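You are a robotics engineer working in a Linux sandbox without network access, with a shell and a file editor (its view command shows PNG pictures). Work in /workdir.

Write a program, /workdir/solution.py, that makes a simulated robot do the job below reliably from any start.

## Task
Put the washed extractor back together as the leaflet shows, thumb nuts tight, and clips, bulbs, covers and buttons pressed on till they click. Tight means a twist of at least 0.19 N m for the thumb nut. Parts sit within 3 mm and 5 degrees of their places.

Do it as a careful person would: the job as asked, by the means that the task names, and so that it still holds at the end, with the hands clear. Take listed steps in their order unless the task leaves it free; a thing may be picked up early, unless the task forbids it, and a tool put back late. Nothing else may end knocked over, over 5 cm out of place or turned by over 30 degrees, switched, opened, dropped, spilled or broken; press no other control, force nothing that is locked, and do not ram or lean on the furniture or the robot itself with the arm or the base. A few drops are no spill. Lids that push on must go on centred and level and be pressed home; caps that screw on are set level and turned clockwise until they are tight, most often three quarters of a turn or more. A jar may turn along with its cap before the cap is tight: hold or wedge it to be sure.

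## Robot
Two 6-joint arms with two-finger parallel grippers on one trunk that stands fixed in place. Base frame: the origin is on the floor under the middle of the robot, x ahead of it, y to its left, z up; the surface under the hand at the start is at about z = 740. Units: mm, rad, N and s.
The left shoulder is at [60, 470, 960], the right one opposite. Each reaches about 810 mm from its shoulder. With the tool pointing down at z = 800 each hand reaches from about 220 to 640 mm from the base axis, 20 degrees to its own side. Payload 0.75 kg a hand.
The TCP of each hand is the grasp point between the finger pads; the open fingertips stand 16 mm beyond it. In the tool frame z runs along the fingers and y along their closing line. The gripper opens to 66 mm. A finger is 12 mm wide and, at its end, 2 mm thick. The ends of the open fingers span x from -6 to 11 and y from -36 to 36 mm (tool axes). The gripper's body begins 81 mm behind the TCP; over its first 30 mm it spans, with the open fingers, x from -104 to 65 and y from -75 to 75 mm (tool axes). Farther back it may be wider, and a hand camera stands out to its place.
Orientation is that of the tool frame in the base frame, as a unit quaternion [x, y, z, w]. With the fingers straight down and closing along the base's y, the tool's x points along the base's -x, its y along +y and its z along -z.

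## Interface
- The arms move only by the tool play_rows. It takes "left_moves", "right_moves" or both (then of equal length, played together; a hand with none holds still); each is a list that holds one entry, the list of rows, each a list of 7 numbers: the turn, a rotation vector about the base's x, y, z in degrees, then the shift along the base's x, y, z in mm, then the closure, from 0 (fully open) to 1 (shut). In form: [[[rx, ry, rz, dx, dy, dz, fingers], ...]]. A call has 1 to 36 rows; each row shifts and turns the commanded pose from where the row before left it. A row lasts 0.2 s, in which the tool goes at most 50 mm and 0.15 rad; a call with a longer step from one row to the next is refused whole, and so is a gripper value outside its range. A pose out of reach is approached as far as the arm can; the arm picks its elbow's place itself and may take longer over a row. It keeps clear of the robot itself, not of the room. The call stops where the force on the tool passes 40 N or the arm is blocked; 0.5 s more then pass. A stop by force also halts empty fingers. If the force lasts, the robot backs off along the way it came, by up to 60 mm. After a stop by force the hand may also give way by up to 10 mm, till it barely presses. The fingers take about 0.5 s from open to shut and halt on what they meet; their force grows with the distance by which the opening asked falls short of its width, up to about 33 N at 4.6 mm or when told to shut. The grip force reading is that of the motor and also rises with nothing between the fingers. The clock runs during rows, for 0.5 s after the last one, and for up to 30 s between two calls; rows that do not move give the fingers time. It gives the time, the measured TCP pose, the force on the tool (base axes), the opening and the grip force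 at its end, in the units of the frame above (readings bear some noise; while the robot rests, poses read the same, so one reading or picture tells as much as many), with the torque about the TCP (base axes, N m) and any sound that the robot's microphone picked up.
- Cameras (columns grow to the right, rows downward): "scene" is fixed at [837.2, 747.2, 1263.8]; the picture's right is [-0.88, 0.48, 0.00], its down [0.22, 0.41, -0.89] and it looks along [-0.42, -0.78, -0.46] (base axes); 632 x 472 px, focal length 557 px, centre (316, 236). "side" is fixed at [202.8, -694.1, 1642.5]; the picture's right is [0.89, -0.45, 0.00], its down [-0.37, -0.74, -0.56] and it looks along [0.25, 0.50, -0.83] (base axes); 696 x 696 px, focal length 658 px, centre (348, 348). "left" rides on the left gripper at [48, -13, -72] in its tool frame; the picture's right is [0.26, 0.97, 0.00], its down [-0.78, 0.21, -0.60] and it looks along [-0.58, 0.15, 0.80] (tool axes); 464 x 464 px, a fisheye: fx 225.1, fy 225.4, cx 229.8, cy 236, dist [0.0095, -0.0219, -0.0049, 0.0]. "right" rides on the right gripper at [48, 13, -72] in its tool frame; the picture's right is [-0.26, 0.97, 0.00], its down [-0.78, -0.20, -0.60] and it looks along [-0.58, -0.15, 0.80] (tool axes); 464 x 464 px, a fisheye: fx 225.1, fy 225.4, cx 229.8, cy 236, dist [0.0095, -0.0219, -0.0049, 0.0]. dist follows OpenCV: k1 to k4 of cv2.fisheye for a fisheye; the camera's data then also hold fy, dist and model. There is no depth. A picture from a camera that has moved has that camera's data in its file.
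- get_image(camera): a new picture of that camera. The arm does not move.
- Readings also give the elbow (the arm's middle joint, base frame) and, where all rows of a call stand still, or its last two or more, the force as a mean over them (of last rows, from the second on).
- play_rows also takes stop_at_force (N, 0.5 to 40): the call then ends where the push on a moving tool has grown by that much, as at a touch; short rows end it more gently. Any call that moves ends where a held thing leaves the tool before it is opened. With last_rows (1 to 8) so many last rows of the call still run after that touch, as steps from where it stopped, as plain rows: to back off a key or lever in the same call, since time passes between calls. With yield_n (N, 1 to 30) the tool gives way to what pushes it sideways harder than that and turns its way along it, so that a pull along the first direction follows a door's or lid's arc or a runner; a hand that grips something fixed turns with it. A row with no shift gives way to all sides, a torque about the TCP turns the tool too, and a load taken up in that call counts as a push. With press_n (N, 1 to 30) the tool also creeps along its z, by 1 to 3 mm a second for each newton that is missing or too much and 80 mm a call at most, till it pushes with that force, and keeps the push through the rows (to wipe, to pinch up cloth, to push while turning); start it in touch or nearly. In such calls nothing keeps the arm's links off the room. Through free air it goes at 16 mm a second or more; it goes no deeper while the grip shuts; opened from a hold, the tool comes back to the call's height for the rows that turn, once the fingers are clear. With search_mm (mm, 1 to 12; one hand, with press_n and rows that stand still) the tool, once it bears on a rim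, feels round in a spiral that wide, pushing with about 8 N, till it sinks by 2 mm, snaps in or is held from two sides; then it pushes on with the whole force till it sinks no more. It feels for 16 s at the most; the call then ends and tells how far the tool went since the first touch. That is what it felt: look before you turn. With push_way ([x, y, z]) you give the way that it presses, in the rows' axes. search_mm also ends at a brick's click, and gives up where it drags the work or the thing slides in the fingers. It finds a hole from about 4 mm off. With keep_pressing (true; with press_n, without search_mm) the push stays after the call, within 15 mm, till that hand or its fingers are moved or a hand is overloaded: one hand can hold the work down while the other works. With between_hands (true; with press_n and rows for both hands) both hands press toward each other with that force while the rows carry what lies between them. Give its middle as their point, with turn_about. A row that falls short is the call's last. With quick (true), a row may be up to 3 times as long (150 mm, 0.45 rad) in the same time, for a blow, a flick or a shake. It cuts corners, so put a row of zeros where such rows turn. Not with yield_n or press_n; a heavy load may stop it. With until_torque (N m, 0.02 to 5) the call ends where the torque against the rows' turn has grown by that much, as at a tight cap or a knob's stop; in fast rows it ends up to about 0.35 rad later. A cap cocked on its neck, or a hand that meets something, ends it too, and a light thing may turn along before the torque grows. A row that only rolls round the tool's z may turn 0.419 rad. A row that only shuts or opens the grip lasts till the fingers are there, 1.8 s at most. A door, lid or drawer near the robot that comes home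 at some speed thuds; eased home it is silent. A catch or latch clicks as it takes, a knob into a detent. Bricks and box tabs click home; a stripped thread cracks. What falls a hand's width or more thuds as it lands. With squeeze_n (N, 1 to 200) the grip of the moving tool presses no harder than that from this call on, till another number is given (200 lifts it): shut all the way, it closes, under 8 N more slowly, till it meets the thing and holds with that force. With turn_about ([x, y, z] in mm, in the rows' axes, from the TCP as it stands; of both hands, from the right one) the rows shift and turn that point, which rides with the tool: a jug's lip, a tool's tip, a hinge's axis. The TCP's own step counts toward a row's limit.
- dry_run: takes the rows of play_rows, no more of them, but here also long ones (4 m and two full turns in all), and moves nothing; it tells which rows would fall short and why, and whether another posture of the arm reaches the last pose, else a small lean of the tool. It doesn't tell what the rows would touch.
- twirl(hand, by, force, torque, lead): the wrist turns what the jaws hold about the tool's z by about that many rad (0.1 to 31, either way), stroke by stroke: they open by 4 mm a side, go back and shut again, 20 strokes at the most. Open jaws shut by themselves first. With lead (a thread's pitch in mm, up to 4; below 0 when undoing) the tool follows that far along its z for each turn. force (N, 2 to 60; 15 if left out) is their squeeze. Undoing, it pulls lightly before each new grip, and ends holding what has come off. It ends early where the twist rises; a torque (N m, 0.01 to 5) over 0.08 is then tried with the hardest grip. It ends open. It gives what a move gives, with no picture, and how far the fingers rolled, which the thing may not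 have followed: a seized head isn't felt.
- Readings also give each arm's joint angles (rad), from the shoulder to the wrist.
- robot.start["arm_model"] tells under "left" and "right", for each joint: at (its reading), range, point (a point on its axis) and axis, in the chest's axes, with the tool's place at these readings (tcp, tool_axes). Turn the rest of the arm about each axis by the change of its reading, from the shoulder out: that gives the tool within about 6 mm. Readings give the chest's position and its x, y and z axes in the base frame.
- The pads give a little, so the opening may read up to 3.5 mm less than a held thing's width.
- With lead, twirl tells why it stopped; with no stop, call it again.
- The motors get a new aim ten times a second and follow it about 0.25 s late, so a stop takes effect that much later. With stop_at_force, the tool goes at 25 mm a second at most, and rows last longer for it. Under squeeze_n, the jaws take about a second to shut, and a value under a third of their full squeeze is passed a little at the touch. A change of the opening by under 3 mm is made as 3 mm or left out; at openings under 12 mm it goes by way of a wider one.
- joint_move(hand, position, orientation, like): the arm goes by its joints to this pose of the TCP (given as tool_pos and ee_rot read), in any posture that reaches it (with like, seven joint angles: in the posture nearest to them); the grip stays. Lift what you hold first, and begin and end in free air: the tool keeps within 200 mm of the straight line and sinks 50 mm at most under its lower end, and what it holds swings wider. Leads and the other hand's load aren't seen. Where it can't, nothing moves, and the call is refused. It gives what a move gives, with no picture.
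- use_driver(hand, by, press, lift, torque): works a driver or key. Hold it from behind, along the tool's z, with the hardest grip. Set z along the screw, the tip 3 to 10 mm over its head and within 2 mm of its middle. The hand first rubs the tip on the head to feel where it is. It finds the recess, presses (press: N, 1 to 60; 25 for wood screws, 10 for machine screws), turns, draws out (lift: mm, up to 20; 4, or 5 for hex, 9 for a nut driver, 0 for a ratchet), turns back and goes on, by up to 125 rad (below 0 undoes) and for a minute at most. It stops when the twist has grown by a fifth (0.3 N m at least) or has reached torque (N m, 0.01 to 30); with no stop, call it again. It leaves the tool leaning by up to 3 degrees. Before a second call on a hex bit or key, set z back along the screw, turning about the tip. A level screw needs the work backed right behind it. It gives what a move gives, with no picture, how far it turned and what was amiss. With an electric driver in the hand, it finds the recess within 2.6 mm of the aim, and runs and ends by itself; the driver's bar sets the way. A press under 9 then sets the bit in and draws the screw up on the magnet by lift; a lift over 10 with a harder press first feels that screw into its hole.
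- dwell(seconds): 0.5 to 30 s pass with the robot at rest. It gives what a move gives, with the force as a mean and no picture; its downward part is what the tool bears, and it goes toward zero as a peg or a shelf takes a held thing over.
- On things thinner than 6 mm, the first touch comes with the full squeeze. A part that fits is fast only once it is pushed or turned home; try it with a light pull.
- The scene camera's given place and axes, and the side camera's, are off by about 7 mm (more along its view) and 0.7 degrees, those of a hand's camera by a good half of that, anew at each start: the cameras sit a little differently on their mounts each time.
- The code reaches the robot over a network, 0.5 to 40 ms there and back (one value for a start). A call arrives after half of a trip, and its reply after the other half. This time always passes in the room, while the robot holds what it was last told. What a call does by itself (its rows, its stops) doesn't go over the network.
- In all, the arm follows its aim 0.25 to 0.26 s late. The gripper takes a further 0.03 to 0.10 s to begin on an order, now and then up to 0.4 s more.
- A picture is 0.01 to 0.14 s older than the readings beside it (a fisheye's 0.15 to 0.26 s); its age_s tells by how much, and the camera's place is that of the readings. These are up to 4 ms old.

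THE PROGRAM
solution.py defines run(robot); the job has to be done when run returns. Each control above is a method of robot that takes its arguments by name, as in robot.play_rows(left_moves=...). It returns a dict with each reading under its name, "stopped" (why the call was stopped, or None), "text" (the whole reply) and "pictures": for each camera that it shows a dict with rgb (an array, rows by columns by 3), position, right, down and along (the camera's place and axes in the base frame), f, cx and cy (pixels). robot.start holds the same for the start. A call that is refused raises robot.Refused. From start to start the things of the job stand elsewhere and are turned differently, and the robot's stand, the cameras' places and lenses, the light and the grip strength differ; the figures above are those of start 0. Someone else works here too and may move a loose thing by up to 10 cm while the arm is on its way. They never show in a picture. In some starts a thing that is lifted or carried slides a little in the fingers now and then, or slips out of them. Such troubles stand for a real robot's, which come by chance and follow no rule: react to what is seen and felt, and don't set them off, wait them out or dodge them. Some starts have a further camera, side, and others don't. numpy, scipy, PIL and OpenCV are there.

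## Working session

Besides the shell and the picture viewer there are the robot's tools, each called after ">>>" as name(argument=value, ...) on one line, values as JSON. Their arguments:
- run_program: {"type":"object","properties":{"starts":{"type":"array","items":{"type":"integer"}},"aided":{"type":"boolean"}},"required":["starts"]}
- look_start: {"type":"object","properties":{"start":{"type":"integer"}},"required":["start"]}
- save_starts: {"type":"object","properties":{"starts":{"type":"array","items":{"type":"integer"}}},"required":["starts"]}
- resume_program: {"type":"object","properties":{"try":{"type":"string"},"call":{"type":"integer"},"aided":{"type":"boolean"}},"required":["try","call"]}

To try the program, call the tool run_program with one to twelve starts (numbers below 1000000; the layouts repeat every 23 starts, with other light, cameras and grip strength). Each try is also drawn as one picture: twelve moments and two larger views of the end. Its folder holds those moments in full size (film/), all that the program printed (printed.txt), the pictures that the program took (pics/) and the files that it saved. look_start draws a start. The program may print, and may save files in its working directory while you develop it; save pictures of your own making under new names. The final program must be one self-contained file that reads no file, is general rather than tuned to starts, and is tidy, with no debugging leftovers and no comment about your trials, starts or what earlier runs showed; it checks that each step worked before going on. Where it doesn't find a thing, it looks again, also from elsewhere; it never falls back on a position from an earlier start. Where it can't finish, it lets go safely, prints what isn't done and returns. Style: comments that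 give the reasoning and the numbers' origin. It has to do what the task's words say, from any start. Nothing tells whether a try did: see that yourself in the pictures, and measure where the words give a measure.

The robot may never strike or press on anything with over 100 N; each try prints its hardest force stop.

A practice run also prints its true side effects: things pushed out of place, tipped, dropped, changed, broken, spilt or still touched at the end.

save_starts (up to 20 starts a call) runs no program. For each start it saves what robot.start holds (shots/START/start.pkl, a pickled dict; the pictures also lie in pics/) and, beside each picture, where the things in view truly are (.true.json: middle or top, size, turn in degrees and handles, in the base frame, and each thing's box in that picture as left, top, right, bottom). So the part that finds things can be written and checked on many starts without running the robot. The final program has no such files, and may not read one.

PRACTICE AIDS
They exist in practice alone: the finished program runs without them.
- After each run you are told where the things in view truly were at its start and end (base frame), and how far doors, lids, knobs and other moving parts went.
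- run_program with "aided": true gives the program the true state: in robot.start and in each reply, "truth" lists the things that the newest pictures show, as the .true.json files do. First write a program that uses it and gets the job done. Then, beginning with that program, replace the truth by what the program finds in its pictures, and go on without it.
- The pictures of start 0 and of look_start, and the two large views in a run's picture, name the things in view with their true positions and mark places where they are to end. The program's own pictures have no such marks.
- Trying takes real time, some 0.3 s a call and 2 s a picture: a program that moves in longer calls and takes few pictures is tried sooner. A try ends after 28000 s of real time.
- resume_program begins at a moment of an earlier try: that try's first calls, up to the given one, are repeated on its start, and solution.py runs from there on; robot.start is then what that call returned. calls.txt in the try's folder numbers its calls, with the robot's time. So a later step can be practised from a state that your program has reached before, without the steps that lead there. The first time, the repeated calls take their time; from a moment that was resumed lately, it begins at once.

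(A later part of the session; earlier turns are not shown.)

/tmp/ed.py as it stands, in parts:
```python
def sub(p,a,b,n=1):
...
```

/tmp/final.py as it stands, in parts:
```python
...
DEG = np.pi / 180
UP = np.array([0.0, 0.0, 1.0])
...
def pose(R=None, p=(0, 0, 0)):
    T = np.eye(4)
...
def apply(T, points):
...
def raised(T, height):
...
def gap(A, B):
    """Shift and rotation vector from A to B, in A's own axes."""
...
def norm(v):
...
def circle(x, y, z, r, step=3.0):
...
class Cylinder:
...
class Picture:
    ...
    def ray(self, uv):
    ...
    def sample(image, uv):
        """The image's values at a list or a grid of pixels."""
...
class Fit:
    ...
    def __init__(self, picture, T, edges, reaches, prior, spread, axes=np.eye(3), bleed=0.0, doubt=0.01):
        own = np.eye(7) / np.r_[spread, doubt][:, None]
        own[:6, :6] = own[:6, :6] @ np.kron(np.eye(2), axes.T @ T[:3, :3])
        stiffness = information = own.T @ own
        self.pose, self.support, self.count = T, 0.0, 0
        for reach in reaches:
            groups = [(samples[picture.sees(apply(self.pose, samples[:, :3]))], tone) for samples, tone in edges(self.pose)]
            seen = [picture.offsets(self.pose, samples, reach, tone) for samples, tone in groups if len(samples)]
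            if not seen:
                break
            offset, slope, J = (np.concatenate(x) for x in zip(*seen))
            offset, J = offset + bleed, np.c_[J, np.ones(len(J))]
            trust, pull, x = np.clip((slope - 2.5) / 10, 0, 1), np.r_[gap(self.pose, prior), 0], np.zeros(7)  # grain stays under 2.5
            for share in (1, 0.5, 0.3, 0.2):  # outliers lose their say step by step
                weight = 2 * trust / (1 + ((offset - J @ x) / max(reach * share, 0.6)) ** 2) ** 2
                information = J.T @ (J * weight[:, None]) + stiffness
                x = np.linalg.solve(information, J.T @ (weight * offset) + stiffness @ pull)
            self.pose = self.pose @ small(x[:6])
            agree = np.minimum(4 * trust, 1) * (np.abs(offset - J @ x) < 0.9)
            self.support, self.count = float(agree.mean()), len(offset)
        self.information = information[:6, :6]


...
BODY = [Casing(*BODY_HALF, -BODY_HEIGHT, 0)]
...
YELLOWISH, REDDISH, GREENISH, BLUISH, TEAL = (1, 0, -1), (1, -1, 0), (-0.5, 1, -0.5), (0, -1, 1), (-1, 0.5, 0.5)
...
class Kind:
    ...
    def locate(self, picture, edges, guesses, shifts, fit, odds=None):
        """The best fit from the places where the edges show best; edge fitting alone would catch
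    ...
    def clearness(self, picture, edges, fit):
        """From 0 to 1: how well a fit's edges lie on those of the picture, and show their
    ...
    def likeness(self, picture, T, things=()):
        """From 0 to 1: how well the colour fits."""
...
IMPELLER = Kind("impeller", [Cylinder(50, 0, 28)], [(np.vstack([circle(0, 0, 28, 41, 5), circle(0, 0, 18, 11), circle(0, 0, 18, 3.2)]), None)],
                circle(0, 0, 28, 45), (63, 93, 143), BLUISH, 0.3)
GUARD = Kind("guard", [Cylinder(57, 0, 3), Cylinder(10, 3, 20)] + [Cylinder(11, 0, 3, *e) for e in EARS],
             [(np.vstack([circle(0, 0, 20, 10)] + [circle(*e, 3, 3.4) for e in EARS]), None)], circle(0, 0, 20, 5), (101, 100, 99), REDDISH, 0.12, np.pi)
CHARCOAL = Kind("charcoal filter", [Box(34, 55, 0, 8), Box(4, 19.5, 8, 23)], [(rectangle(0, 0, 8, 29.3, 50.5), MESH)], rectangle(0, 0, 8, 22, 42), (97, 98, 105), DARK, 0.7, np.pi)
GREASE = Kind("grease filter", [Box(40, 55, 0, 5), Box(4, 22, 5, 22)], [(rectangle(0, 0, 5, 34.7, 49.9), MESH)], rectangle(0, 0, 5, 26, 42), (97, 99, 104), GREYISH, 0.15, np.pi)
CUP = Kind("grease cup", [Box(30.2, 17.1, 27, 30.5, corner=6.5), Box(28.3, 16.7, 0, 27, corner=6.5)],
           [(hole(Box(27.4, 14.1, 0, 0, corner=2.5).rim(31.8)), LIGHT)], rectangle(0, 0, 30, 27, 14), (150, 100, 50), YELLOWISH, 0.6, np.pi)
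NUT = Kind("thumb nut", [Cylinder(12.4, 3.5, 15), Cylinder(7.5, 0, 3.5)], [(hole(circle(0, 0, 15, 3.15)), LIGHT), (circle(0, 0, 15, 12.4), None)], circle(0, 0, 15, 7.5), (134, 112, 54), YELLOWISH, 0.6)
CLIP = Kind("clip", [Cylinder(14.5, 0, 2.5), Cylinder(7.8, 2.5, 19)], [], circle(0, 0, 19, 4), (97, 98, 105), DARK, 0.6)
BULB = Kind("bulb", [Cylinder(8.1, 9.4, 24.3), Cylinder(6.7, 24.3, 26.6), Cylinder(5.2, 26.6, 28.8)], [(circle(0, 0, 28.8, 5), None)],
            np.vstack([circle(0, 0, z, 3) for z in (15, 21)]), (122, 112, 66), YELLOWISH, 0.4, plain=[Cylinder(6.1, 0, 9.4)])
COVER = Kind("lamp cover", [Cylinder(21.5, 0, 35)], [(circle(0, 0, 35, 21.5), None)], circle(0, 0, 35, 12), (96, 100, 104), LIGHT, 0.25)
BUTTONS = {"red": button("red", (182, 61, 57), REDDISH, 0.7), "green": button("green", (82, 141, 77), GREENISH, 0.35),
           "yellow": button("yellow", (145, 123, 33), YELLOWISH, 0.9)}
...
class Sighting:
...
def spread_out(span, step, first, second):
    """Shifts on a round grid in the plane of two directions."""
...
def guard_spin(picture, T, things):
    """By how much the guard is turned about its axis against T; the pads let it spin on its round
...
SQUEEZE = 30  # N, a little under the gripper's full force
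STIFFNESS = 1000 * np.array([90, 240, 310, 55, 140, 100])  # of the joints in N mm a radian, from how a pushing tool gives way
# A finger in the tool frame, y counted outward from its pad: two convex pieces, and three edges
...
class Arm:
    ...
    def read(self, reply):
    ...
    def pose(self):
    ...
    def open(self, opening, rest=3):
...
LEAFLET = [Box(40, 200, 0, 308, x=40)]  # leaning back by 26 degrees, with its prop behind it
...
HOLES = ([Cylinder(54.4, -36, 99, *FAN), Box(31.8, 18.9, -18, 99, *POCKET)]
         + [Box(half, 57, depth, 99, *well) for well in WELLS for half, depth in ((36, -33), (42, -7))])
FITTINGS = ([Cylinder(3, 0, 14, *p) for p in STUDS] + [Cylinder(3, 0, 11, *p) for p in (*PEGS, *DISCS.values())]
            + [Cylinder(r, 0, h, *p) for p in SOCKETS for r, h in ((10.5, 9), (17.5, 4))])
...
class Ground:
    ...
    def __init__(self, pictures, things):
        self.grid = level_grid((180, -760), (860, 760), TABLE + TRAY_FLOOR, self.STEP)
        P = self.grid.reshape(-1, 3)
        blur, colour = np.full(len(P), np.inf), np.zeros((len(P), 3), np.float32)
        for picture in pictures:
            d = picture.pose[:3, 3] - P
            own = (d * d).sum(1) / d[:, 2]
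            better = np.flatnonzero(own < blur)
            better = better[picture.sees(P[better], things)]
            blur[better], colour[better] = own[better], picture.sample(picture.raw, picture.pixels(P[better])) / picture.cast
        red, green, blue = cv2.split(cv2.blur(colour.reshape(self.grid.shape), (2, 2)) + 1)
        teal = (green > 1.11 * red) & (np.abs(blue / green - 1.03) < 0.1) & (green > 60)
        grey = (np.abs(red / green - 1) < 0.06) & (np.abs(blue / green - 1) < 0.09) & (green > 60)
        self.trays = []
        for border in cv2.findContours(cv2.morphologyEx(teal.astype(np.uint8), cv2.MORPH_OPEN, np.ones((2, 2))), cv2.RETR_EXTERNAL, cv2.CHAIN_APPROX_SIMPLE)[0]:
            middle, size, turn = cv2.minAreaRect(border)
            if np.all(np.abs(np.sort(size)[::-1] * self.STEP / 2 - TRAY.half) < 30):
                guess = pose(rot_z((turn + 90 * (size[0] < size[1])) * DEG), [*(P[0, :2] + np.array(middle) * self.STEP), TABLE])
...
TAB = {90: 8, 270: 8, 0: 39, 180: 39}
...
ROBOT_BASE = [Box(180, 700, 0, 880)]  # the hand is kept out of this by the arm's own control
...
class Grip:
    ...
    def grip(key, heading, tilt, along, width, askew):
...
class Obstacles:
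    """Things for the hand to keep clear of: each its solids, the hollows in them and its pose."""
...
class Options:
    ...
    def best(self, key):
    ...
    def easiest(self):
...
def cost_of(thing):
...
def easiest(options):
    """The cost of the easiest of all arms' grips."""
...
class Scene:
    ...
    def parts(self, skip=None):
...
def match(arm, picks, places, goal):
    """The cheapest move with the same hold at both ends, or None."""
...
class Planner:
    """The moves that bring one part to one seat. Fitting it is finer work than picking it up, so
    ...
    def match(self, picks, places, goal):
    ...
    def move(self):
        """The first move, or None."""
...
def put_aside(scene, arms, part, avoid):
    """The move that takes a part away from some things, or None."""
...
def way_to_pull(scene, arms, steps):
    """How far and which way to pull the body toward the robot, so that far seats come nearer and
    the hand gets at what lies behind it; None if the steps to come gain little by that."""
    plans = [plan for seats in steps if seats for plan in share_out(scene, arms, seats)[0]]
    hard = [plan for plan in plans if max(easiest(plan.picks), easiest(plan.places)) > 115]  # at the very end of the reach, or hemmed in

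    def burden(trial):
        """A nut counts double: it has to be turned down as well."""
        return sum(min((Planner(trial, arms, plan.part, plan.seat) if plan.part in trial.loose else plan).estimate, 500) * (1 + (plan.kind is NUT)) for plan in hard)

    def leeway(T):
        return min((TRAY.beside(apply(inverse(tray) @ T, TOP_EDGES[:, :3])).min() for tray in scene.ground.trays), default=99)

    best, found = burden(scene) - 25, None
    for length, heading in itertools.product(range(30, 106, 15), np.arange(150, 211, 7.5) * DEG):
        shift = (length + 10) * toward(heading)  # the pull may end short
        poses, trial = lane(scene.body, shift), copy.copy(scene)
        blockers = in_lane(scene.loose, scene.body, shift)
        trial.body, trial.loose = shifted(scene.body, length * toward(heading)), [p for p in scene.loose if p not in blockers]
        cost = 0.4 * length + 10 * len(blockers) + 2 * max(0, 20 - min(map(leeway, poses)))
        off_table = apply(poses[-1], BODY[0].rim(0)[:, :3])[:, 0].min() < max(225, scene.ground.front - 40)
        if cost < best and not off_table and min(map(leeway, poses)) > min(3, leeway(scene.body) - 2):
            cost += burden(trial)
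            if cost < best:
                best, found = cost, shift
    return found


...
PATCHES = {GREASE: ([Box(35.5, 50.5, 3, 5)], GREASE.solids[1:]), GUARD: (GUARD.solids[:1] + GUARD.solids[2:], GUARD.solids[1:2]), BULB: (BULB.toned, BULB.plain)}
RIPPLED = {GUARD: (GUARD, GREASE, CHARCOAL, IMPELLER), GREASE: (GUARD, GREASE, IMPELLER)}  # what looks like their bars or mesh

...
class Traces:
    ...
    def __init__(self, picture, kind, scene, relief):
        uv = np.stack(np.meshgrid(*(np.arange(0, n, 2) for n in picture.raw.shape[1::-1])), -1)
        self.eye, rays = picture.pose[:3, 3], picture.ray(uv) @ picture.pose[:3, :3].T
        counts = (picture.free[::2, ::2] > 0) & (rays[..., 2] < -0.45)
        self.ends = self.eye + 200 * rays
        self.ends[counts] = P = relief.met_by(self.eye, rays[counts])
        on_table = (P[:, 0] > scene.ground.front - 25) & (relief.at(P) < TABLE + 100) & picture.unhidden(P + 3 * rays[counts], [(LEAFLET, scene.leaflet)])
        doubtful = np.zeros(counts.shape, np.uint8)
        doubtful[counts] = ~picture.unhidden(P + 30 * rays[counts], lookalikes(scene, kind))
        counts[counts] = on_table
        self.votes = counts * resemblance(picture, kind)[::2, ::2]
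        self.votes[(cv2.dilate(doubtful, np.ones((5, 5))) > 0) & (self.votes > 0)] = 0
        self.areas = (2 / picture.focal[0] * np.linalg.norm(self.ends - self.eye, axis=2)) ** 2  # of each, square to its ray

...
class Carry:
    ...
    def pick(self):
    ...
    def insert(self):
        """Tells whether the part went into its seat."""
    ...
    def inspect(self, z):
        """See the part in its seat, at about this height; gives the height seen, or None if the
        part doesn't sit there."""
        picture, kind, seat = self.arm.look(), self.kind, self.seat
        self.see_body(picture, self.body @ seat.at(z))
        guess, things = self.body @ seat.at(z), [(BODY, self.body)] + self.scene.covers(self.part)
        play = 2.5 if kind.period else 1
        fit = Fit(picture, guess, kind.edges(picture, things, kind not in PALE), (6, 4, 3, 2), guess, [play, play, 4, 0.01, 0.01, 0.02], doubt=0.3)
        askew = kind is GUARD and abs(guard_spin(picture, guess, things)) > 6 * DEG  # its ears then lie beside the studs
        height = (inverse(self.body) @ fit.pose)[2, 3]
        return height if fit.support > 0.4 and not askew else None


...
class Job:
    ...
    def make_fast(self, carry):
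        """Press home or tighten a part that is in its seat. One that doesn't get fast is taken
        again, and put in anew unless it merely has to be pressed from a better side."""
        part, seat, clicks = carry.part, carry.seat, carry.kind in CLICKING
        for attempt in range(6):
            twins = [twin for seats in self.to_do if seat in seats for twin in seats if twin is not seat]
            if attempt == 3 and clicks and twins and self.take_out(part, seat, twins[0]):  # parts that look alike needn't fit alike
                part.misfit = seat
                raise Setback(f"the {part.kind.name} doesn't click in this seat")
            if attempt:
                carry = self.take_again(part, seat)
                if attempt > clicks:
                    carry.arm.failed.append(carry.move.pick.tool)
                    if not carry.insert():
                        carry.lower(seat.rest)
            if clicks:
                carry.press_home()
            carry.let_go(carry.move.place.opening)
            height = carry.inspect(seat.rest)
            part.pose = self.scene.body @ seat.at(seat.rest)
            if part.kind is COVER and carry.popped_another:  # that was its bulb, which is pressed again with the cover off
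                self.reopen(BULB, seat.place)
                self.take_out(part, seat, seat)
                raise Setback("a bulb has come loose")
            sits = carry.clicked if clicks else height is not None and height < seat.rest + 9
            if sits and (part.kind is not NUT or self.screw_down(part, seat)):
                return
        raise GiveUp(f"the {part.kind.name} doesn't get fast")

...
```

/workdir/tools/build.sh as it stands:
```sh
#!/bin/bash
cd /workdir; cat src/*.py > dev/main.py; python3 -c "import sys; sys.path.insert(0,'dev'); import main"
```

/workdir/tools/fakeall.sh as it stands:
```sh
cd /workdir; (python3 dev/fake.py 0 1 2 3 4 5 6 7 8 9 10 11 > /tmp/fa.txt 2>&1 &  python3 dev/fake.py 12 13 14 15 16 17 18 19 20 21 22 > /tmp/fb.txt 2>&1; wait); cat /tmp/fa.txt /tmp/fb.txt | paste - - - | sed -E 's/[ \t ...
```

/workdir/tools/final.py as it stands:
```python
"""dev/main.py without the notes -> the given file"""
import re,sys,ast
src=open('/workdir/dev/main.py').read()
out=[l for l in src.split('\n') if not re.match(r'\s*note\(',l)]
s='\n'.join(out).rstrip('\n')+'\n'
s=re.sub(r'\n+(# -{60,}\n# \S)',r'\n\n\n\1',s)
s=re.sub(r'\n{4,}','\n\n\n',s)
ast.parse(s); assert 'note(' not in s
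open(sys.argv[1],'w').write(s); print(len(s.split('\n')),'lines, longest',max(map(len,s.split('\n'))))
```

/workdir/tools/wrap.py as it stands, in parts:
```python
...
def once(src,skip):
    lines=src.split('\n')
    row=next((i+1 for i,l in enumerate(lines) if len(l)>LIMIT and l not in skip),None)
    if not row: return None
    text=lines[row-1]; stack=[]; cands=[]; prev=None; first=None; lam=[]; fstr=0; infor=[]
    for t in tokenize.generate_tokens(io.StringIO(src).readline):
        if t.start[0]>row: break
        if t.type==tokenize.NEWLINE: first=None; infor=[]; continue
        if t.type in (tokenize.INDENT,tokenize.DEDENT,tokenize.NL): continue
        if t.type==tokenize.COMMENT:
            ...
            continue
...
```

```bash
cd /workdir && grep -l -E "rot_x|lean_of" dev/*.py tools/*.py | tr '\n' ' '; python3 /tmp/e2.py && bash tools/build.sh && time python3 tools/final.py /tmp/final.py && python3 tools/unused.py /tmp/final.py; python3 - <<'EOF'
import re,difflib
a=[l for l in open('/workdir/dev/main.py').read().split('\n') if l.strip() and not re.match(r'\s*note\(',l)]
b=[l for l in open('/tmp/final.py').read().split('\n') if l.strip()]
out=[l[1:] for l in difflib.unified_diff(a,b,n=0,lineterm='') if l.startswith('+') and not l.startswith('+++')]
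open('/tmp/wrapped.txt','w').write('\n'.join(out)); print(len(out))
EOF
head -135 /tmp/wrapped.txt
```

```text
dev/ev_held.py dev/held.py dev/main.py dev/main014.py 25
def rot_x(a):
    c, s = np.cos(a), np.sin(a)
    return np.array([[1, 0, 0], [0, c, -s], [0, s, c]])
def lean_of(T):
    return np.arccos(np.clip(T[2, 2], -1, 1))
        for border in cv2.findContours(cv2.morphologyEx(teal.astype(np.uint8), cv2.MORPH_OPEN, np.ones((2, 2))), cv2.RETR_EXTERNAL, cv2.CHAIN_APPROX_SIMPLE)[0]:
    plans, count = {(part, seat): Planner(scene, arms, part, seat) for part in parts for seat in seats}, min(len(parts), len(seats))
        trial = copy.copy(scene)
        trial.loose, trial.fitted = [p for p in scene.loose if p is not first.part], scene.fitted + [first.seat.filled()]
        return min(cost_of(first.move), 999) + min(cost_of(Planner(trial, arms, second.part, second.seat).move), 999)
    trial = copy.copy(scene)
    trial.loose = [p for p in scene.loose if p.kind is seats[0].kind or p.kind.radius > 25]
    chosen = choose(trial, arms, seats)
        blockers = [p for p in scene.loose if p not in trial.loose and distance(p.kind.solids, apply(inverse(p.pose), needed)).min() < 10]
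    def burden(trial):
        return sum(min((Planner(trial, arms, plan.part, plan.seat) if plan.part in trial.loose else plan).estimate, 500) * (1 + (plan.kind is NUT)) for plan in hard)
        poses, trial = lane(scene.body, shift), copy.copy(scene)
        trial.body, trial.loose = shifted(scene.body, length * toward(heading)), [p for p in scene.loose if p not in blockers]
            cost += burden(trial)
        light, (disc, wider) = np.log(picture.raw.mean(2, dtype=np.float32) + 15), (cv2.getStructuringElement(cv2.MORPH_ELLIPSE, (n, n)) for n in (size, size + 4))
        bearing, tilt = arm.kin.bearing(spot), np.interp(norm((spot - arm.kin.shoulder)[:2]), (500, 700), (0, 25)) * DEG
        views, obstacles = [arm.within_reach(pose(tool_axes(bearing, tilt), spot - back * toward(bearing))) for back in range(0, 160, 15)], self.scene.obstacles()
        self.travel(arm, next((T for T in views if obstacles.room(apply(T, hand_cloud(FULL_OPENING)[0]), 12) >= 0), views[0]))
    except GiveUp as reason:
        print(f"stopped: {reason}; not done:", ", ".join(seat.kind.name for seats in job.to_do for seat in seats))Traceback (most recent call last):
  File "/workdir/tools/final.py", line 8, in <module>
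    sys.path.insert(0,'/workdir/tools'); from wrap import wrap; s=wrap(s)
                                                                  ~~~~^^^
  File "/workdir/tools/wrap.py", line 55, in wrap
    while (new:=once(src,skip)) is not None: src=new
                ~~~~^^^^^^^^^^
  File "/workdir/tools/wrap.py", line 46, in once
    if span and span[2] and ind==first[1]+4: ind+=4
                                 ~~~~~^^^
TypeError: 'NoneType' object is not subscriptable

real	0m6.564s
user	0m4.502s
sys	0m0.116s
```

```bash
cd /workdir && sed -i 's/if t.type==tokenize.NEWLINE: first=None; infor=\[\]; continue/if t.type==tokenize.NEWLINE:\n            if t.start[0]==row: break\n            first=None; infor=[]; continue/' tools/wrap.py && time python3 tools/final.py /tmp/final.py && python3 tools/unused.py /tmp/final.py; cat > /tmp/wr.py <<'EOF'
import re,difflib
a=[l for l in open('/workdir/dev/main.py').read().split('\n') if l.strip() and not re.match(r'\s*note\(',l)]
b=[l for l in open('/tmp/final.py').read().split('\n') if l.strip()]
out=[l[1:] for l in difflib.unified_diff(a,b,n=0,lineterm='') if l.startswith('+') and not l.startswith('+++')]
open('/tmp/wrapped.txt','w').write('\n'.join(out)); print(len(out))
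EOF
python3 /tmp/wr.py; cat /tmp/wrapped.txt
```

```text
2827 lines, longest 120
220
        return np.where((14 < q[4]) & (q[4] < 118) & (abs(q[3]) < 115) & (abs(q[5]) < 167) & (q[2] < 170),
                        self.reach_left(T), -1.0)
        rest.free = cv2.polylines(self.free.copy(), [self.pixels(P).round().astype(np.int32) for P in loops],
                                  True, 0, 7)
            strength = (np.linalg.norm(step, axis=2) / 0.3 if tone is None
                        else step @ np.float32(tone) / min(0.7 * contrast, 0.4))
            groups = [(samples[picture.sees(apply(self.pose, samples[:, :3]))], tone)
                      for samples, tone in edges(self.pose)]
            # Grain stays under 2.5.
            trust, pull, x = np.clip((slope - 2.5) / 10, 0, 1), np.r_[gap(self.pose, prior), 0], np.zeros(7)
OPENINGS = ([Cylinder(54.4, -40, 0, *FAN), Box(31.85, 18.9, -20, 0, *POCKET)]
            + [Box(42, 57.15, -30, 0, *w) for w in WELLS]
        return Fit(picture, T, lambda T: [(TOP_EDGES[picture.unhidden(apply(T, TOP_EDGES[:, :3]), things)], pale)],
                   reaches, guess, spread, bleed=0.28)
            best = max(best, fit(best.pose @ pose(p=-band * np.sign(eye[axis]) * np.eye(3)[axis]), (3, 2, 2)),
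                       key=lambda f: f.support)
        fits = [fit(shifted(guesses[i], shifts[scores[i].argmax()]))
                for i in np.argsort([-s.max() for s in scores])[:3]]
    return Kind(name + " button", [Cylinder(10, 0, 18)], [(circle(0, 0, 18, 10), None)],
                circle(0, 0, 18, 4), colour, tone, contrast)
SPOKES = np.vstack([line(rot_z(a) @ (20, side, 3), rot_z(a) @ (50, side, 3))
                    for a in np.arange(8) * 45 * DEG for side in (-1.3, 1.3)])
IMPELLER = Kind("impeller", [Cylinder(50, 0, 28)],
                [(np.vstack([circle(0, 0, 28, 41, 5), circle(0, 0, 18, 11), circle(0, 0, 18, 3.2)]), None)],
             [(np.vstack([circle(0, 0, 20, 10)] + [circle(*e, 3, 3.4) for e in EARS]), None)],
             circle(0, 0, 20, 5), (101, 100, 99), REDDISH, 0.12, np.pi)
CHARCOAL = Kind("charcoal filter", [Box(34, 55, 0, 8), Box(4, 19.5, 8, 23)], [(rectangle(0, 0, 8, 29.3, 50.5), MESH)],
                rectangle(0, 0, 8, 22, 42), (97, 98, 105), DARK, 0.7, np.pi)
GREASE = Kind("grease filter", [Box(40, 55, 0, 5), Box(4, 22, 5, 22)], [(rectangle(0, 0, 5, 34.7, 49.9), MESH)],
              rectangle(0, 0, 5, 26, 42), (97, 99, 104), GREYISH, 0.15, np.pi)
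           [(hole(Box(27.4, 14.1, 0, 0, corner=2.5).rim(31.8)), LIGHT)], rectangle(0, 0, 30, 27, 14),
           (150, 100, 50), YELLOWISH, 0.6, np.pi)
NUT = Kind("thumb nut", [Cylinder(12.4, 3.5, 15), Cylinder(7.5, 0, 3.5)],
           [(hole(circle(0, 0, 15, 3.15)), LIGHT), (circle(0, 0, 15, 12.4), None)],
           circle(0, 0, 15, 7.5), (134, 112, 54), YELLOWISH, 0.6)
BULB = Kind("bulb", [Cylinder(8.1, 9.4, 24.3), Cylinder(6.7, 24.3, 26.6), Cylinder(5.2, 26.6, 28.8)],
            [(circle(0, 0, 28.8, 5), None)],
            np.vstack([circle(0, 0, z, 3) for z in (15, 21)]), (122, 112, 66),
            YELLOWISH, 0.4, plain=[Cylinder(6.1, 0, 9.4)])
COVER = Kind("lamp cover", [Cylinder(21.5, 0, 35)], [(circle(0, 0, 35, 21.5), None)],
             circle(0, 0, 35, 12), (96, 100, 104), LIGHT, 0.25)
COUNTS = {IMPELLER: 1, GUARD: 1, CHARCOAL: 2, GREASE: 2, CUP: 1, NUT: 3, CLIP: 2,
          BULB: 2, COVER: 2, **{b: 1 for b in BUTTONS.values()}}
        return [(self.grid[skip * i, skip * j], turn[i, j])
                for i, j in sorted(peaks, key=lambda ij: -best[tuple(ij)])[:6]]
        out.append((yaw, [(band / band.sum()).astype(np.float32)
                          for band in ((off < -1) & (off > -7), (off > 3) & (off < 9))]))
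        return Fit(picture, T, edges, (4, 3, 2) if span else (7, 4, 3, 2), T,
                   [10, 10, rise, tip, tip, (20 if spins else 0.1) * DEG], doubt=0.3)
    return Sighting(kind, best.pose, kind.clearness(picture, edges, best)
                    * min(1, leeway * kind.likeness(picture, best.pose, things)) * min(1, 1.3 * in_view))
        return (GUARD.edges(picture, things, False)(S)
                + [(SPOKES[picture.unhidden(apply(S, SPOKES[:, :3]), [(GUARD.solids[1:2], S), *things])], None)])
    return gap(T, GUARD.locate(picture, edges, spins, spread_out(3, 1, *T[:3, :2].T), fit,
                               lambda S: 0.1 * abs(gap(T, S)[5])).pose)[5]
        picture = picture.without([apply(body, rectangle(*well, z, half, 57.15)[:, :3]) for well in WELLS
                                   for z, half in ((0, 42), (-7, 36))])
        return Fit(picture, T, edges, (4, 3, 2, 2), T, [slide, 0.7, slide, 0.7 * DEG, pivot * DEG, 1.2 * DEG],
                   axes, doubt=0.3)
                guesses = [(upright,
                            *{CUP: (12, range(0, 180, 12)), GUARD: (6, range(0, 180, 9))}.get(kind, (0, (0,))))]
            out += [fit_resting(picture, kind, T, things, off, turns)
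                    for T, off, turns in guesses if kind.likeness(picture, T, things) > 0.05]
# Of the joints in N mm a radian, from how a pushing tool gives way.
STIFFNESS = 1000 * np.array([90, 240, 310, 55, 140, 100])
        self.q = self.kin.solve(pose(Rotation.from_quat(reply[name + "_ee_rot"]).as_matrix(),
                                     reply[name + "_tool_pos"]))
        # The fingers tell the exposure.
        picture.black = np.median(picture.raw[:415][(picture.disc & covered)[:415] > 0])
            slack = np.where(np.abs(goal - q) > 0.05 * DEG,
                             np.sign(goal - q) * np.maximum(band, slack * np.sign(goal - q)), 0.6 * slack)
        self.slack = np.where(stuck, np.clip(slack + q - self.q, -2 * band - 0.2 * DEG, 2 * band + 0.2 * DEG),
                              np.clip(slack, -band, band))
            near = (norm((apply(T, point) - apply(self.pose, point)) * [1, 1, 0.5]) < within
                    and norm(gap(self.pose, T)[3:]) < 1.5 * DEG)
            self.play(self.rows(self.command(self.q + self.bend(self.q, -0.9 * self.force)), self.command(self.q))
                      + self.still(1))
    near = [pose(tool_axes(side * heading * DEG, 0), (390, side * y, z))
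            for y, heading in ((570, 0), (380, -15), (190, 15), (20, -20))]
        over.append(pose(tool_axes(heading, tilt * DEG),
                         aim + height * (UP - 0.7 * np.tan(tilt * DEG) * toward(heading))))
    spots = [(body[0, 3] + 100, side * body[1, 3] + 70, 26), (520, 230, 12), (510, 410, 10),
             (510, 590, 10), (650, 540, 28), (640, 330, 28)]
        if (arm.develop(picture).sees(apply(body, TOP_EDGES[:, :3])).sum() < 200
                or norm(gap(picture.pose, body)[:3]) > 400):
    x, y, yaw = (a.reshape(-1, 1, 1)
                 for a in np.meshgrid(np.arange(150, 330, 4), np.arange(-80, 81, 40), np.arange(-24, 25, 2) * DEG))
            fit = Fit(picture, guess, lambda T: edges, (12, 8, 5, 3, 2), guess,
                      [10, 10, 1.5, 0.3 * DEG, 0.3 * DEG, 3 * DEG])
            blur[better], colour[better] = (own[better],
                                            picture.sample(picture.raw, picture.pixels(P[better])) / picture.cast)
                guess = pose(rot_z((turn + 90 * (size[0] < size[1])) * DEG),
                             [*(P[0, :2] + np.array(middle) * self.STEP), TABLE])
        self.stands = [apply(T, (-49 * np.sign(T[0, 0]), -88 * np.sign(T[0, 0] * T[1, 3]), TRAY_FLOOR))
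                       for T in self.trays]
        same = sorted((s.merit for s in sightings if s.kind is sighting.kind and norm(s.middle - sighting.middle) < 7),
                      reverse=True)
        if (sum(s.kind is sighting.kind for s in found) < wanted.get(sighting.kind, 0)
                and not any(overlap(sighting, s) for s in (*found, *known))):
    (IMPELLER, 7, 22), (GUARD, 8, 22), (CHARCOAL, 12, TAB), (GREASE, 10, {90: 8, 270: 8, 0: 44,
                                                                          180: 44}), (CUP, 22, {0: 33, 180: 33}),
    return np.vstack([np.linspace(corners[a], corners[b], int(norm(corners[a] - corners[b]) / step) + 2)
                      for a, b in pairs])
HAND_POINTS = np.vstack([box_points((-24, -75, -111), (24, 75, -77), 14),
                         box_points((-104, -24, -130), (-45, 24, -91), 14),
                         *(np.linspace((x, -25, z), (x, 25, z), 7)
                           for x, z in ((45, -75), (56, -68), (66, -77), (58, -90)))])
            out.append(Grip((tilt, heading % 180) if kind.period else tilt, raised(grasp(kind, heading, tilt), lift),
                            width, 12 * ends + lift, lift=lift))
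        return Grip(key, pose(R, (along, 0, 0) - R @ PAD), width,
                    1.5 * abs(askew) + 15 * (width > 2 * kind.radius), askew * DEG)
            out += ([grip((tilt, heading + 90), heading + 90, tilt, kind.height / 2, kind.height, askew)]
                    if abs(askew) < 20 else [])
        out += [grip(key, 180 * (key < 0), key - 90 * np.sign(key), along, 2 * kind.radius, askew)
                for key in STEEP if abs(askew) < 20]
    # A folded arm with its hand to the side nears the trunk.
    cramped = 0.1 * np.maximum(0, q[2] - 120) * np.maximum(0, abs(q[3]) - 60)
    cost = (abs(tilt) + roll + grazing + cramped + 0.6 * np.maximum(0, 40 - spare)
            + 6 * np.maximum(0, 10 - spare) + 0.04 * abs(q[5])
                self.by_key.setdefault(grip.key, []).append(dataclasses.replace(grip, tool=tool,
                                                                                cost=weight * (grip.cost + cost)))
        return np.where(off > 2, self.ground.floor_at(P),
                        np.where((off < -2) & (distance(OPENINGS, own) > 1), self.body[2, 3], np.nan))
        P = np.vstack([apply(self.body, np.c_[WELLS, (0, 0)]),
                       level_grid((250, -600), (740, 600), 0, 10).reshape(-1, 3)])
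        return Obstacles([(BODY, HOLES, self.body), (FITTINGS, [], self.body),
                          (LEAFLET, [], self.leaflet), (ROBOT_BASE, [], pose())]
                         + [([TRAY], [TRAY_HOLLOW], T) for T in self.ground.trays]
                         + [(STAND, [], pose(p=spot)) for spot in self.ground.stands]
            self.estimate = min(self.estimate, *(cost_of(self.picks[arm].easiest())
                                                 + cost_of(self.places[arm].easiest()) for arm in arms))
        givers, takers = ([arm for arm in self.arms if cost_of(options[arm].easiest()) < easiest(options) + 60]
                          for options in (self.picks, self.places))
        far = (far + 2e4 * np.hypot(*(spots - self.goal[:3, 3])[:, :2].T)
               + 3e6 * np.maximum(scene.ground.front + 50 - spots[:, 0], 0))
            return (cost_of(self.match(there, self.options_at(upright), upright))
                    + max(2 * self.DETOUR, easiest(self.places) + self.DETOUR))
        can_stand = (not lies
                     or any(picks.best(key) for picks in self.picks.values() for key in STEEP if key in picks.bound))
    return sorted(shares, key=lambda share: (any(plan.seat is plan.part.misfit for plan in share),
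                                             sum(min(plan.estimate, 999) for plan in share)))
    # Places to set a filter down are few, and the other one's well is among them.
    if seats[0].kind.radius > 40 and len(shares[0]) > 1:
    seat = min((seat for seats in STEPS for seat in seats if seat.kind is part.kind),
               key=lambda seat: norm(apply(scene.body, (*seat.place, 0)) - part.middle))
        needed = np.vstack([apply(move.goal, footprint(part.kind))]
                           + [apply(g.tool, hand_cloud(g.opening)[0]) for g in (move.pick, move.place)])
        blockers = [p for p in scene.loose if p not in supposed.loose
                    and distance(p.kind.solids, apply(inverse(p.pose), needed)).min() < 10]
            aside = put_aside(scene, arms, blocker,
                              [([Cylinder(70, -99, 99)], T)
                               for T in (part.pose, move.goal, move.pick.tool @ pose(p=-100 * UP))])
            grip.cost = (max(grip.cost, *strain(arm, np.array(lane(grip.tool, shift))))
                         + 1.5 * max(0, lever - 450) + 50 * sideways ** 2)
        now, *later = (distance(BODY, apply(inverse(T) @ part.pose, part.kind.rims[:, :3])).min()
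                       for T in (body, *lane(body, shift)))
    # At the very end of the reach, or hemmed in.
    hard = [plan for plan in plans if max(easiest(plan.picks), easiest(plan.places)) > 115]
        return sum(min((Planner(supposed, arms, plan.part, plan.seat) if plan.part in supposed.loose
                        else plan).estimate, 500) * (1 + (plan.kind is NUT)) for plan in hard)
        return min((TRAY.beside(apply(inverse(tray) @ T, TOP_EDGES[:, :3])).min() for tray in scene.ground.trays),
                   default=99)
    return cheapest(sweep for arm in arms for tilt in (Sweep.PLUMB, *TILTS) if tilt > 0
                    for sweep in sweeps(arm, tilt, ends, obstacles))
PATCHES = {GREASE: ([Box(35.5, 50.5, 3, 5)], GREASE.solids[1:]),
           GUARD: (GUARD.solids[:1] + GUARD.solids[2:], GUARD.solids[1:2]), BULB: (BULB.toned, BULB.plain)}
# What looks like their bars or mesh.
RIPPLED = {GUARD: (GUARD, GREASE, CHARCOAL, IMPELLER), GREASE: (GUARD, GREASE, IMPELLER)}
    off = np.linalg.norm(300 * colour / colour.sum(2, keepdims=True) - kind.colour,
                         axis=2) / (7 + 0.2 * norm(kind.colour - 100))
    return [(marks, scene.body), *stands] + [(other.solids, T) for other, T in scene.parts() if other.tone is kind.tone
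                                             or other in RIPPLED.get(kind, ())]
            fall = np.min([np.where(np.less(*ends), ends[0], np.inf)
                           for ends in (passage(s, own, 0 * own - back[:3, 2]) for s in solids)], 0)
        on_table = ((P[:, 0] > scene.ground.front - 25) & (relief.at(P) < TABLE + 100)
                    & picture.unhidden(P + 3 * rays[counts], [(LEAFLET, scene.leaflet)]))
        # Of each, square to its ray.
        self.areas = (2 / picture.focal[0] * np.linalg.norm(self.ends - self.eye, axis=2)) ** 2
        count, labels = cv2.connectedComponents(cv2.morphologyEx((self.votes > 0.3).astype(np.uint8), cv2.MORPH_OPEN,
                                                                 np.ones((size, size))))
    points = (np.vstack([footprint(kind), kind.rims[kind.rims[:, 2] > 0, :3][::4]]) * [0.94, 0.94, 1]
              - kind.height / 2 * UP) @ base.T
    # In a well, the outline tells little.
    for T in (scene.body @ seat.at(seat.rest) for seats in STEPS for seat in seats if seat.kind is kind):
        if (norm(T[:2, 3] - place[:2]) < kind.radius
                and all(seen.merit > 0.7 and coincide(seen.pose, T) for seen in fits)):
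    seen = max((fit_either_way(picture, kind, T, scene.things(), 4.5, turns) for picture in pictures[-2:]),
               key=lambda s: s.merit)
        seen = fit_either_way(picture, self.kind, part.pose, things, span,
                              range(-20, 21, 10) if is_lying(part.pose) else range(-10, 11, 5))
            near = [s for s in detect(picture, [self.kind], part.middle, 160, things) if s.merit > 0.45
                    and not any(overlap(s, p) for p in others)]
            tool = raised(tool, apply(goal, self.kind.rims[:, :3])[:, 2].min()
                          - apply(tool @ self.hold, self.kind.rims[:, :3])[:, 2].min())
        fit = Fit(picture, guess, kind.edges(picture, things, kind not in PALE), (6, 4, 3, 2),
                  guess, [play, play, 4, 0.01, 0.01, 0.02], doubt=0.3)
        # Its ears then lie beside the studs.
        askew = kind is GUARD and abs(guard_spin(picture, guess, things)) > 6 * DEG
        path = [self.tool(h, lift)
                for h in np.linspace(self.heading, heading, int(abs(heading - self.heading) / 8) + 2)[1:]]
            # The arm keeps clear of the trunk by itself, and won't rise so near it.
            if "robot's body" in arm.reply["text"]:
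        for guesses in (lambda: [scene.body],
                        lambda: [pose(T[:3, :3], [*T[:2, 3], scene.body[2, 3]]) for T in body_guesses(picture)]):
        views = [arm.within_reach(pose(tool_axes(bearing, tilt), spot - back * toward(bearing)))
                 for back in range(0, 160, 15)]
        spots = sorted(level_grid((330, -WORK_WIDTH), (640, WORK_WIDTH + 1), TABLE + 160, 140).reshape(-1, 3),
                       key=lambda p: norm((p - centre)[:2]))
                part = fallen_part(kind, pictures, [first] + [Traces(p, kind, scene, relief) for p in pictures],
                                   scene, relief, place)
            # It has fallen into place, or come loose there.
            if part.kind is kind and coincide(home, aligned(kind, part.pose, home)):
        step, seat = next((k, seat) for k, seats in enumerate(STEPS)
                          for seat in seats if seat.kind is kind and norm(seat.place - place) < 1)
        scene.fitted.remove(next(part for part in scene.fitted if part.kind is kind
                                 and coincide(part.pose, seat.filled().pose)))
            # Parts that look alike needn't fit alike.
            if attempt == 3 and clicks and twins and self.take_out(part, seat, twins[0]):
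            # That was its bulb, which is pressed again with the cover off.
            if part.kind is COVER and carry.popped_another:
real	0m16.519s
user	0m11.141s
sys	0m0.359s
```

```bash
cd /workdir && cat > /tmp/e3.py <<'EOF'
import sys,re; sys.path.insert(0,'/workdir/tools')
from ed import sub
sub('src/70_plan.py','''    (IMPELLER, 7, 22), (GUARD, 8, 22), (CHARCOAL, 12, TAB), (GREASE, 10, {90: 8, 270: 8, 0: 44, 180: 44}), (CUP, 22, {0: 33, 180: 33}),
    (NUT, 4, 24.6), (CLIP, 8, 15.6), (BULB, 14, 16), (COVER, 15, 43), *((b, 7, 20) for b in BUTTONS.values()))}''',
'''    (IMPELLER, 7, 22), (GUARD, 8, 22), (CHARCOAL, 12, TAB), (GREASE, 10, {90: 8, 270: 8, 0: 44, 180: 44}),
    (CUP, 22, {0: 33, 180: 33}), (NUT, 4, 24.6), (CLIP, 8, 15.6), (BULB, 14, 16), (COVER, 15, 43),
    *((b, 7, 20) for b in BUTTONS.values()))}''')
sub('src/70_plan.py''','''    cost = (abs(tilt) + roll + grazing + cramped + 0.6 * np.maximum(0, 40 - spare) + 6 * np.maximum(0, 10 - spare) + 0.04 * abs(q[5])
            + 0.05 * abs(q[3]) + 0.5 * np.maximum(0, 28 - q[4]))''','''    cost = (abs(tilt) + roll + grazing + cramped + 0.6 * np.maximum(0, 40 - spare) + 6 * np.maximum(0, 10 - spare)
            + 0.04 * abs(q[5]) + 0.05 * abs(q[3]) + 0.5 * np.maximum(0, 28 - q[4]))''')
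sub('src/70_plan.py','''                self.by_key.setdefault(grip.key, []).append(dataclasses.replace(grip, tool=tool, cost=weight * (grip.cost + cost)))''',
'''                placed = dataclasses.replace(grip, tool=tool, cost=weight * (grip.cost + cost))
                self.by_key.setdefault(grip.key, []).append(placed)''')
sub('src/35_parts.py''','''Cylinder(5.2, 26.6, 28.8)], [(circle(0, 0, 28.8, 5), None)],
            np.vstack([circle(0, 0, z, 3) for z in (15, 21)]), (122, 112, 66), YELLOWISH''','''Cylinder(5.2, 26.6, 28.8)],
            [(circle(0, 0, 28.8, 5), None)], np.vstack([circle(0, 0, z, 3) for z in (15, 21)]),
            (122, 112, 66), YELLOWISH''')
sub('src/35_parts.py','''    return Sighting(kind, best.pose, kind.clearness(picture, edges, best) * min(1, leeway * kind.likeness(picture, best.pose, things)) * min(1, 1.3 * in_view))''',
'''    likeness = min(1, leeway * kind.likeness(picture, best.pose, things))
    return Sighting(kind, best.pose, kind.clearness(picture, edges, best) * likeness * min(1, 1.3 * in_view))''')
sub('src/35_parts.py','''                guesses = [(upright, *{CUP: (12, range(0, 180, 12)), GUARD: (6, range(0, 180, 9))}.get(kind, (0, (0,))))]''',
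'''                unsure = {CUP: (12, range(0, 180, 12)), GUARD: (6, range(0, 180, 9))}
                guesses = [(upright, *unsure.get(kind, (0, (0,))))]''')
sub('src/35_parts.py','''    return gap(T, GUARD.locate(picture, edges, spins, spread_out(3, 1, *T[:3, :2].T), fit, lambda S: 0.1 * abs(gap(T, S)[5])).pose)[5]''',
'''    best = GUARD.locate(picture, edges, spins, spread_out(3, 1, *T[:3, :2].T), fit, lambda S: 0.1 * abs(gap(T, S)[5]))
    return gap(T, best.pose)[5]''')
sub('src/20_picture.py','''            trust, pull, x = np.clip((slope - 2.5) / 10, 0, 1), np.r_[gap(self.pose, prior), 0], np.zeros(7)  # grain stays under 2.5''',
'''            trust = np.clip((slope - 2.5) / 10, 0, 1)  # grain stays under 2.5
            pull, x = np.r_[gap(self.pose, prior), 0], np.zeros(7)''')
sub('src/40_arm.py','''STIFFNESS = 1000 * np.array([90, 240, 310, 55, 140, 100])  # of the joints in N mm a radian, from how a pushing tool gives way''',
'''# The joints' stiffness in N mm a radian, from how a pushing tool gives way.
STIFFNESS = 1000 * np.array([90, 240, 310, 55, 140, 100])''')
sub('src/65_scene.py','''            blur[better], colour[better] = own[better], picture.sample(''','''            blur[better] = own[better]
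            colour[better] = picture.sample(''')
sub('src/72_planner.py','''        return Obstacles([(BODY, HOLES, self.body), (FITTINGS, [], self.body), (LEAFLET, [], self.leaflet), (ROBOT_BASE, [], pose())]''',
'''        return Obstacles([(BODY, HOLES, self.body), (FITTINGS, [], self.body)]
                         + [(LEAFLET, [], self.leaflet), (ROBOT_BASE, [], pose())]''')
sub('src/72_planner.py','''            self.estimate = min(self.estimate, *(cost_of(self.picks[arm].easiest()) + cost_of(self.places[arm].easiest()) for arm in arms))''',
'''            alone = (cost_of(self.picks[arm].easiest()) + cost_of(self.places[arm].easiest()) for arm in arms)
            self.estimate = min(self.estimate, *alone)''')
sub('src/72_planner.py','''            aside = put_aside(scene, arms, blocker, [([Cylinder(70, -99, 99)], T) for T in (part.pose, move.goal, move.pick.tool @ pose(p=-100 * UP))])''',
'''            busy = (part.pose, move.goal, move.pick.tool @ pose(p=-100 * UP))
            aside = put_aside(scene, arms, blocker, [([Cylinder(70, -99, 99)], T) for T in busy])''')
sub('src/72_planner.py','''    hard = [plan for plan in plans if max(easiest(plan.picks), easiest(plan.places)) > 115]  # at the very end of the reach, or hemmed in''',
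'''    # Grips that cost so much are at the very end of the reach, or hemmed in.
    hard = [plan for plan in plans if max(easiest(plan.picks), easiest(plan.places)) > 115]''')
sub('src/72_planner.py','''        return sum(min((Planner(supposed, arms, plan.part, plan.seat) if plan.part in supposed.loose else plan).estimate, 500) * (1 + (plan.kind is NUT)) for plan in hard)''',
'''        anew = (Planner(supposed, arms, plan.part, plan.seat) if plan.part in supposed.loose else plan for plan in hard)
        return sum(min(plan.estimate, 500) * (1 + (plan.kind is NUT)) for plan in anew)''')
sub('src/77_fallen.py','''RIPPLED = {GUARD: (GUARD, GREASE, CHARCOAL, IMPELLER), GREASE: (GUARD, GREASE, IMPELLER)}  # what looks like their bars or mesh''',
'''# What looks like the guard's bars or a grease filter's mesh.
RIPPLED = {GUARD: (GUARD, GREASE, CHARCOAL, IMPELLER), GREASE: (GUARD, GREASE, IMPELLER)}''')
sub('src/77_fallen.py','''    off = np.linalg.norm(300 * colour / colour.sum(2, keepdims=True) - kind.colour, axis=2) / (7 + 0.2 * norm(kind.colour - 100))''',
'''    shares = 300 * colour / colour.sum(2, keepdims=True)
    off = np.linalg.norm(shares - kind.colour, axis=2) / (7 + 0.2 * norm(kind.colour - 100))''')
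sub('src/77_fallen.py','''    return [(marks, scene.body), *stands] + [(other.solids, T) for other, T in scene.parts() if other.tone is kind.tone or other in RIPPLED.get(kind, ())]''',
'''    parts = [(other.solids, T) for other, T in scene.parts() if other.tone is kind.tone or other in RIPPLED.get(kind, ())]
    return [(marks, scene.body), *stands, *parts]''')
sub('src/77_fallen.py','''        self.areas = (2 / picture.focal[0] * np.linalg.norm(self.ends - self.eye, axis=2)) ** 2  # of each, square to its ray''',
'''        # The area that each pixel stands for, square to its ray.
        self.areas = (2 / picture.focal[0] * np.linalg.norm(self.ends - self.eye, axis=2)) ** 2''')
sub('src/77_fallen.py','''        count, labels = cv2.connectedComponents(cv2.morphologyEx((self.votes > 0.3).astype(np.uint8), cv2.MORPH_OPEN, np.ones((size, size))))''',
'''        patches = cv2.morphologyEx((self.votes > 0.3).astype(np.uint8), cv2.MORPH_OPEN, np.ones((size, size)))
        count, labels = cv2.connectedComponents(patches)''')
sub('src/80_carry.py','''        askew = kind is GUARD and abs(guard_spin(picture, guess, things)) > 6 * DEG  # its ears then lie beside the studs''',
'''        # Turned by so much, the guard has its ears beside the studs.
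        askew = kind is GUARD and abs(guard_spin(picture, guess, things)) > 6 * DEG''')
sub('src/80_carry.py','''            tool = raised(tool, apply(goal, self.kind.rims[:, :3])[:, 2].min() - apply(tool @ self.hold, self.kind.rims[:, :3])[:, 2].min())''',
'''            floor, lowest = (apply(T, self.kind.rims[:, :3])[:, 2].min() for T in (goal, tool @ self.hold))
            tool = raised(tool, floor - lowest)''')
sub('src/90_job.py','''            if part.kind is COVER and carry.popped_another:  # that was its bulb, which is pressed again with the cover off''',
'''            # What pops under a cover is its bulb, which is pressed again with the cover off.
            if part.kind is COVER and carry.popped_another:''')
EOF
python3 /tmp/e3.py && bash tools/build.sh && python3 tools/final.py /tmp/final.py && python3 tools/unused.py /tmp/final.py; cat /tmp/fakeall.txt | cut -c1-170; tail -32 dev/fake.py
```

```text
2825 lines, longest 120
def fitted(T): return types.SimpleNamespace(pose=T,support=1.,count=200)
Sighting.misfit=None; Sighting.upended=False
Arm.develop=lambda s,p,*a:p
main.fit_resting=lambda p,k,T,*a,**kw:Sighting(k,T,1.)
main.fit_held=lambda p,k,T,*a:fitted(T)
main.guard_spin=lambda *a:0.
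main.fit_body=lambda p,T,*a:fitted(T)
main.Fit=lambda p,T,*a,**kw:fitted(T)
real=harness.note; main.note=lambda arm,picture,*a,**kw:real(arm,None,*a,**kw)
close=Carry.close_on
def close_on(s,*a): F.grip=s.move.pick.width; close(s,*a)
Carry.close_on=close_on
def press(s,force): s.sounds+='heard: snap'
Arm.press=press
Arm.look=lambda s:(s.read(s.robot.dwell(seconds=.6)),types.SimpleNamespace(tool=s.pose,pose=s.pose@s.mount))[1]
for n in sys.argv[1:]:
    os.makedirs(f'/tmp/fake{n}',exist_ok=True); os.chdir(f'/tmp/fake{n}'); S['f']=None; t=time.time()
    F=Fake(n); arms,sc=scene_of(n); robot=wrap_robot(F); job=Job(robot); F.kin={a.name:a.kin for a in arms}
    for a,b in zip(job.arms,arms):
        a.kin,a.parking=b.kin,b.parking; F.cmd[a.name]=a.parking; a.dead_band=lambda:np.zeros(6); a.command=a.kin.forward
    for a in job.arms: a.read(F.reply())
    job.scene=sc; job.home=sc.body[:3,3]; harness.save=lambda *a:None; print(n,end=' '); full(robot,job); print(f'   sim {F.t:.0f} cpu {time.time()-t:.0f} short {F.short}',flush=True)
    L=open('notes.txt').read().split('\n'); import re; o=[]; n=0
    for l in L:
        if ' SLIDE' in l: o.append('SLIDE'+re.sub(r'\.\d','',l.split('shift=')[1]))
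        m=re.search(r'(\w) MOVE (.*) at=.*tilts=\[(\S+) (\S+)\] cost=(\S+) to=(\S+)',l)
        if m:
            n+=1
            if float(m[4])>33 and not 'bulb' in m[2] or float(m[5])>190 and m[6]=='seat': o.append(f"{m[2][:5]}:{m[1]}{float(m[3]):.0f}/{float(m[4]):.0f}{'' if m[6]=='seat' else '>'}c{float(m[5]):.0f}")
        m=re.search(r'SWEEP +tilt=(\S+) by=(\S+)',l)
        if m and float(m[1])>30: o.append(f'sweep{m[1]}/{float(m[2]):.0f}')
    print('  ',n,'moves',' '.join(o),flush=True)
```

```bash
cd /workdir && sleep 45; pgrep -f dev/fake.py | wc -l; cat /tmp/fakeall.txt | cut -c1-150; cat /tmp/fa.txt /tmp/fb.txt | grep -c END;  cat /tmp/fa.txt /tmp/fb.txt | tail -5 | cut -c1-200
```

```text
2
19
   sim 584 cpu 17 short 0
   23 moves 
21 END ["'types.SimpleNamespace' object has no attribute 'sample'", "'types.SimpleNamespace' object has no attribute 'sample'"]
   sim 534 cpu 26 short 0
   22 moves 
```

```bash
cd /workdir && pkill -f dev/fake.py; sleep 1; sed -i 's/^main.guard_spin=lambda \*a:0\./main.guard_spin=lambda *a:0.; main.shows_collar=lambda *a:False/' dev/fake.py && timeout 570 bash tools/fakeall.sh | cut -c1-130
```

```text
0  cpu 29  26 moves greas:l-35/-35c225
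1  cpu 33  23 moves sweep36/75
2  cpu 30  24 moves sweep40/60
3  cpu 27  24 moves 
4  cpu 29  26 moves SLIDE[-84 11 0] SLIDE[76 -10 0] SLIDE[43 -5 0]
5  cpu 26  25 moves 
6  cpu 19  24 moves sweep40/75 SLIDE[-69 9 0] SLIDE[64 -8 0] SLIDE[31 -4 0]
7  cpu 21  29 moves 
8  cpu 24  27 moves SLIDE[-34 -20 0] SLIDE[30 17 0]
9  cpu 38  31 moves SLIDE[-111 29 0] SLIDE[103 -27 0] SLIDE[65 -17 0] SLIDE[28 -7 0]
10  cpu 29  26 moves SLIDE[-111 -29 0] SLIDE[107 28 0] SLIDE[83 22 0] SLIDE[58 15 0] SLIDE[35 9 0]
11  cpu 17  23 moves 
12  cpu 28  23 moves sweep32/75 SLIDE[-85 0 0] clip:r40/40c242 SLIDE[76 -0 0] SLIDE[37 -0 0]
13  cpu 24  27 moves SLIDE[-70 0 0] SLIDE[65 -0 0] SLIDE[31 -0 0]
14  cpu 35  27 moves SLIDE[-54 -7 0] SLIDE[51 6 0] SLIDE[24 3 0]
15  cpu 28  23 moves SLIDE[-54 -7 0] SLIDE[46 6 0]
16  cpu 28  25 moves sweep32/75 SLIDE[-114 -15 0] SLIDE[106 14 0] SLIDE[72 9 0] SLIDE[38 5 0]
17  cpu 30  29 moves SLIDE[-114 15 0] SLIDE[106 -14 0] SLIDE[73 -9 0] SLIDE[39 -5 0]
18  cpu 29  25 moves 
19  cpu 28  29 moves SLIDE[-70 0 0] green:r40/40c243 SLIDE[63 0 0] SLIDE[36 0 0]
20  cpu 30  25 moves sweep32/75 SLIDE[-114 15 0] SLIDE[108 -14 0] SLIDE[67 -8 0] SLIDE[25 -3 0]
21  cpu 23  24 moves 
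22  cpu 34  27 moves impel:l36/36>c466 SLIDE[-99 13 0] greas:l40/40c282 greas:r36/36c208 SLIDE[94 -12 0] SLIDE[61 -8 0] SLIDE[28 -
```

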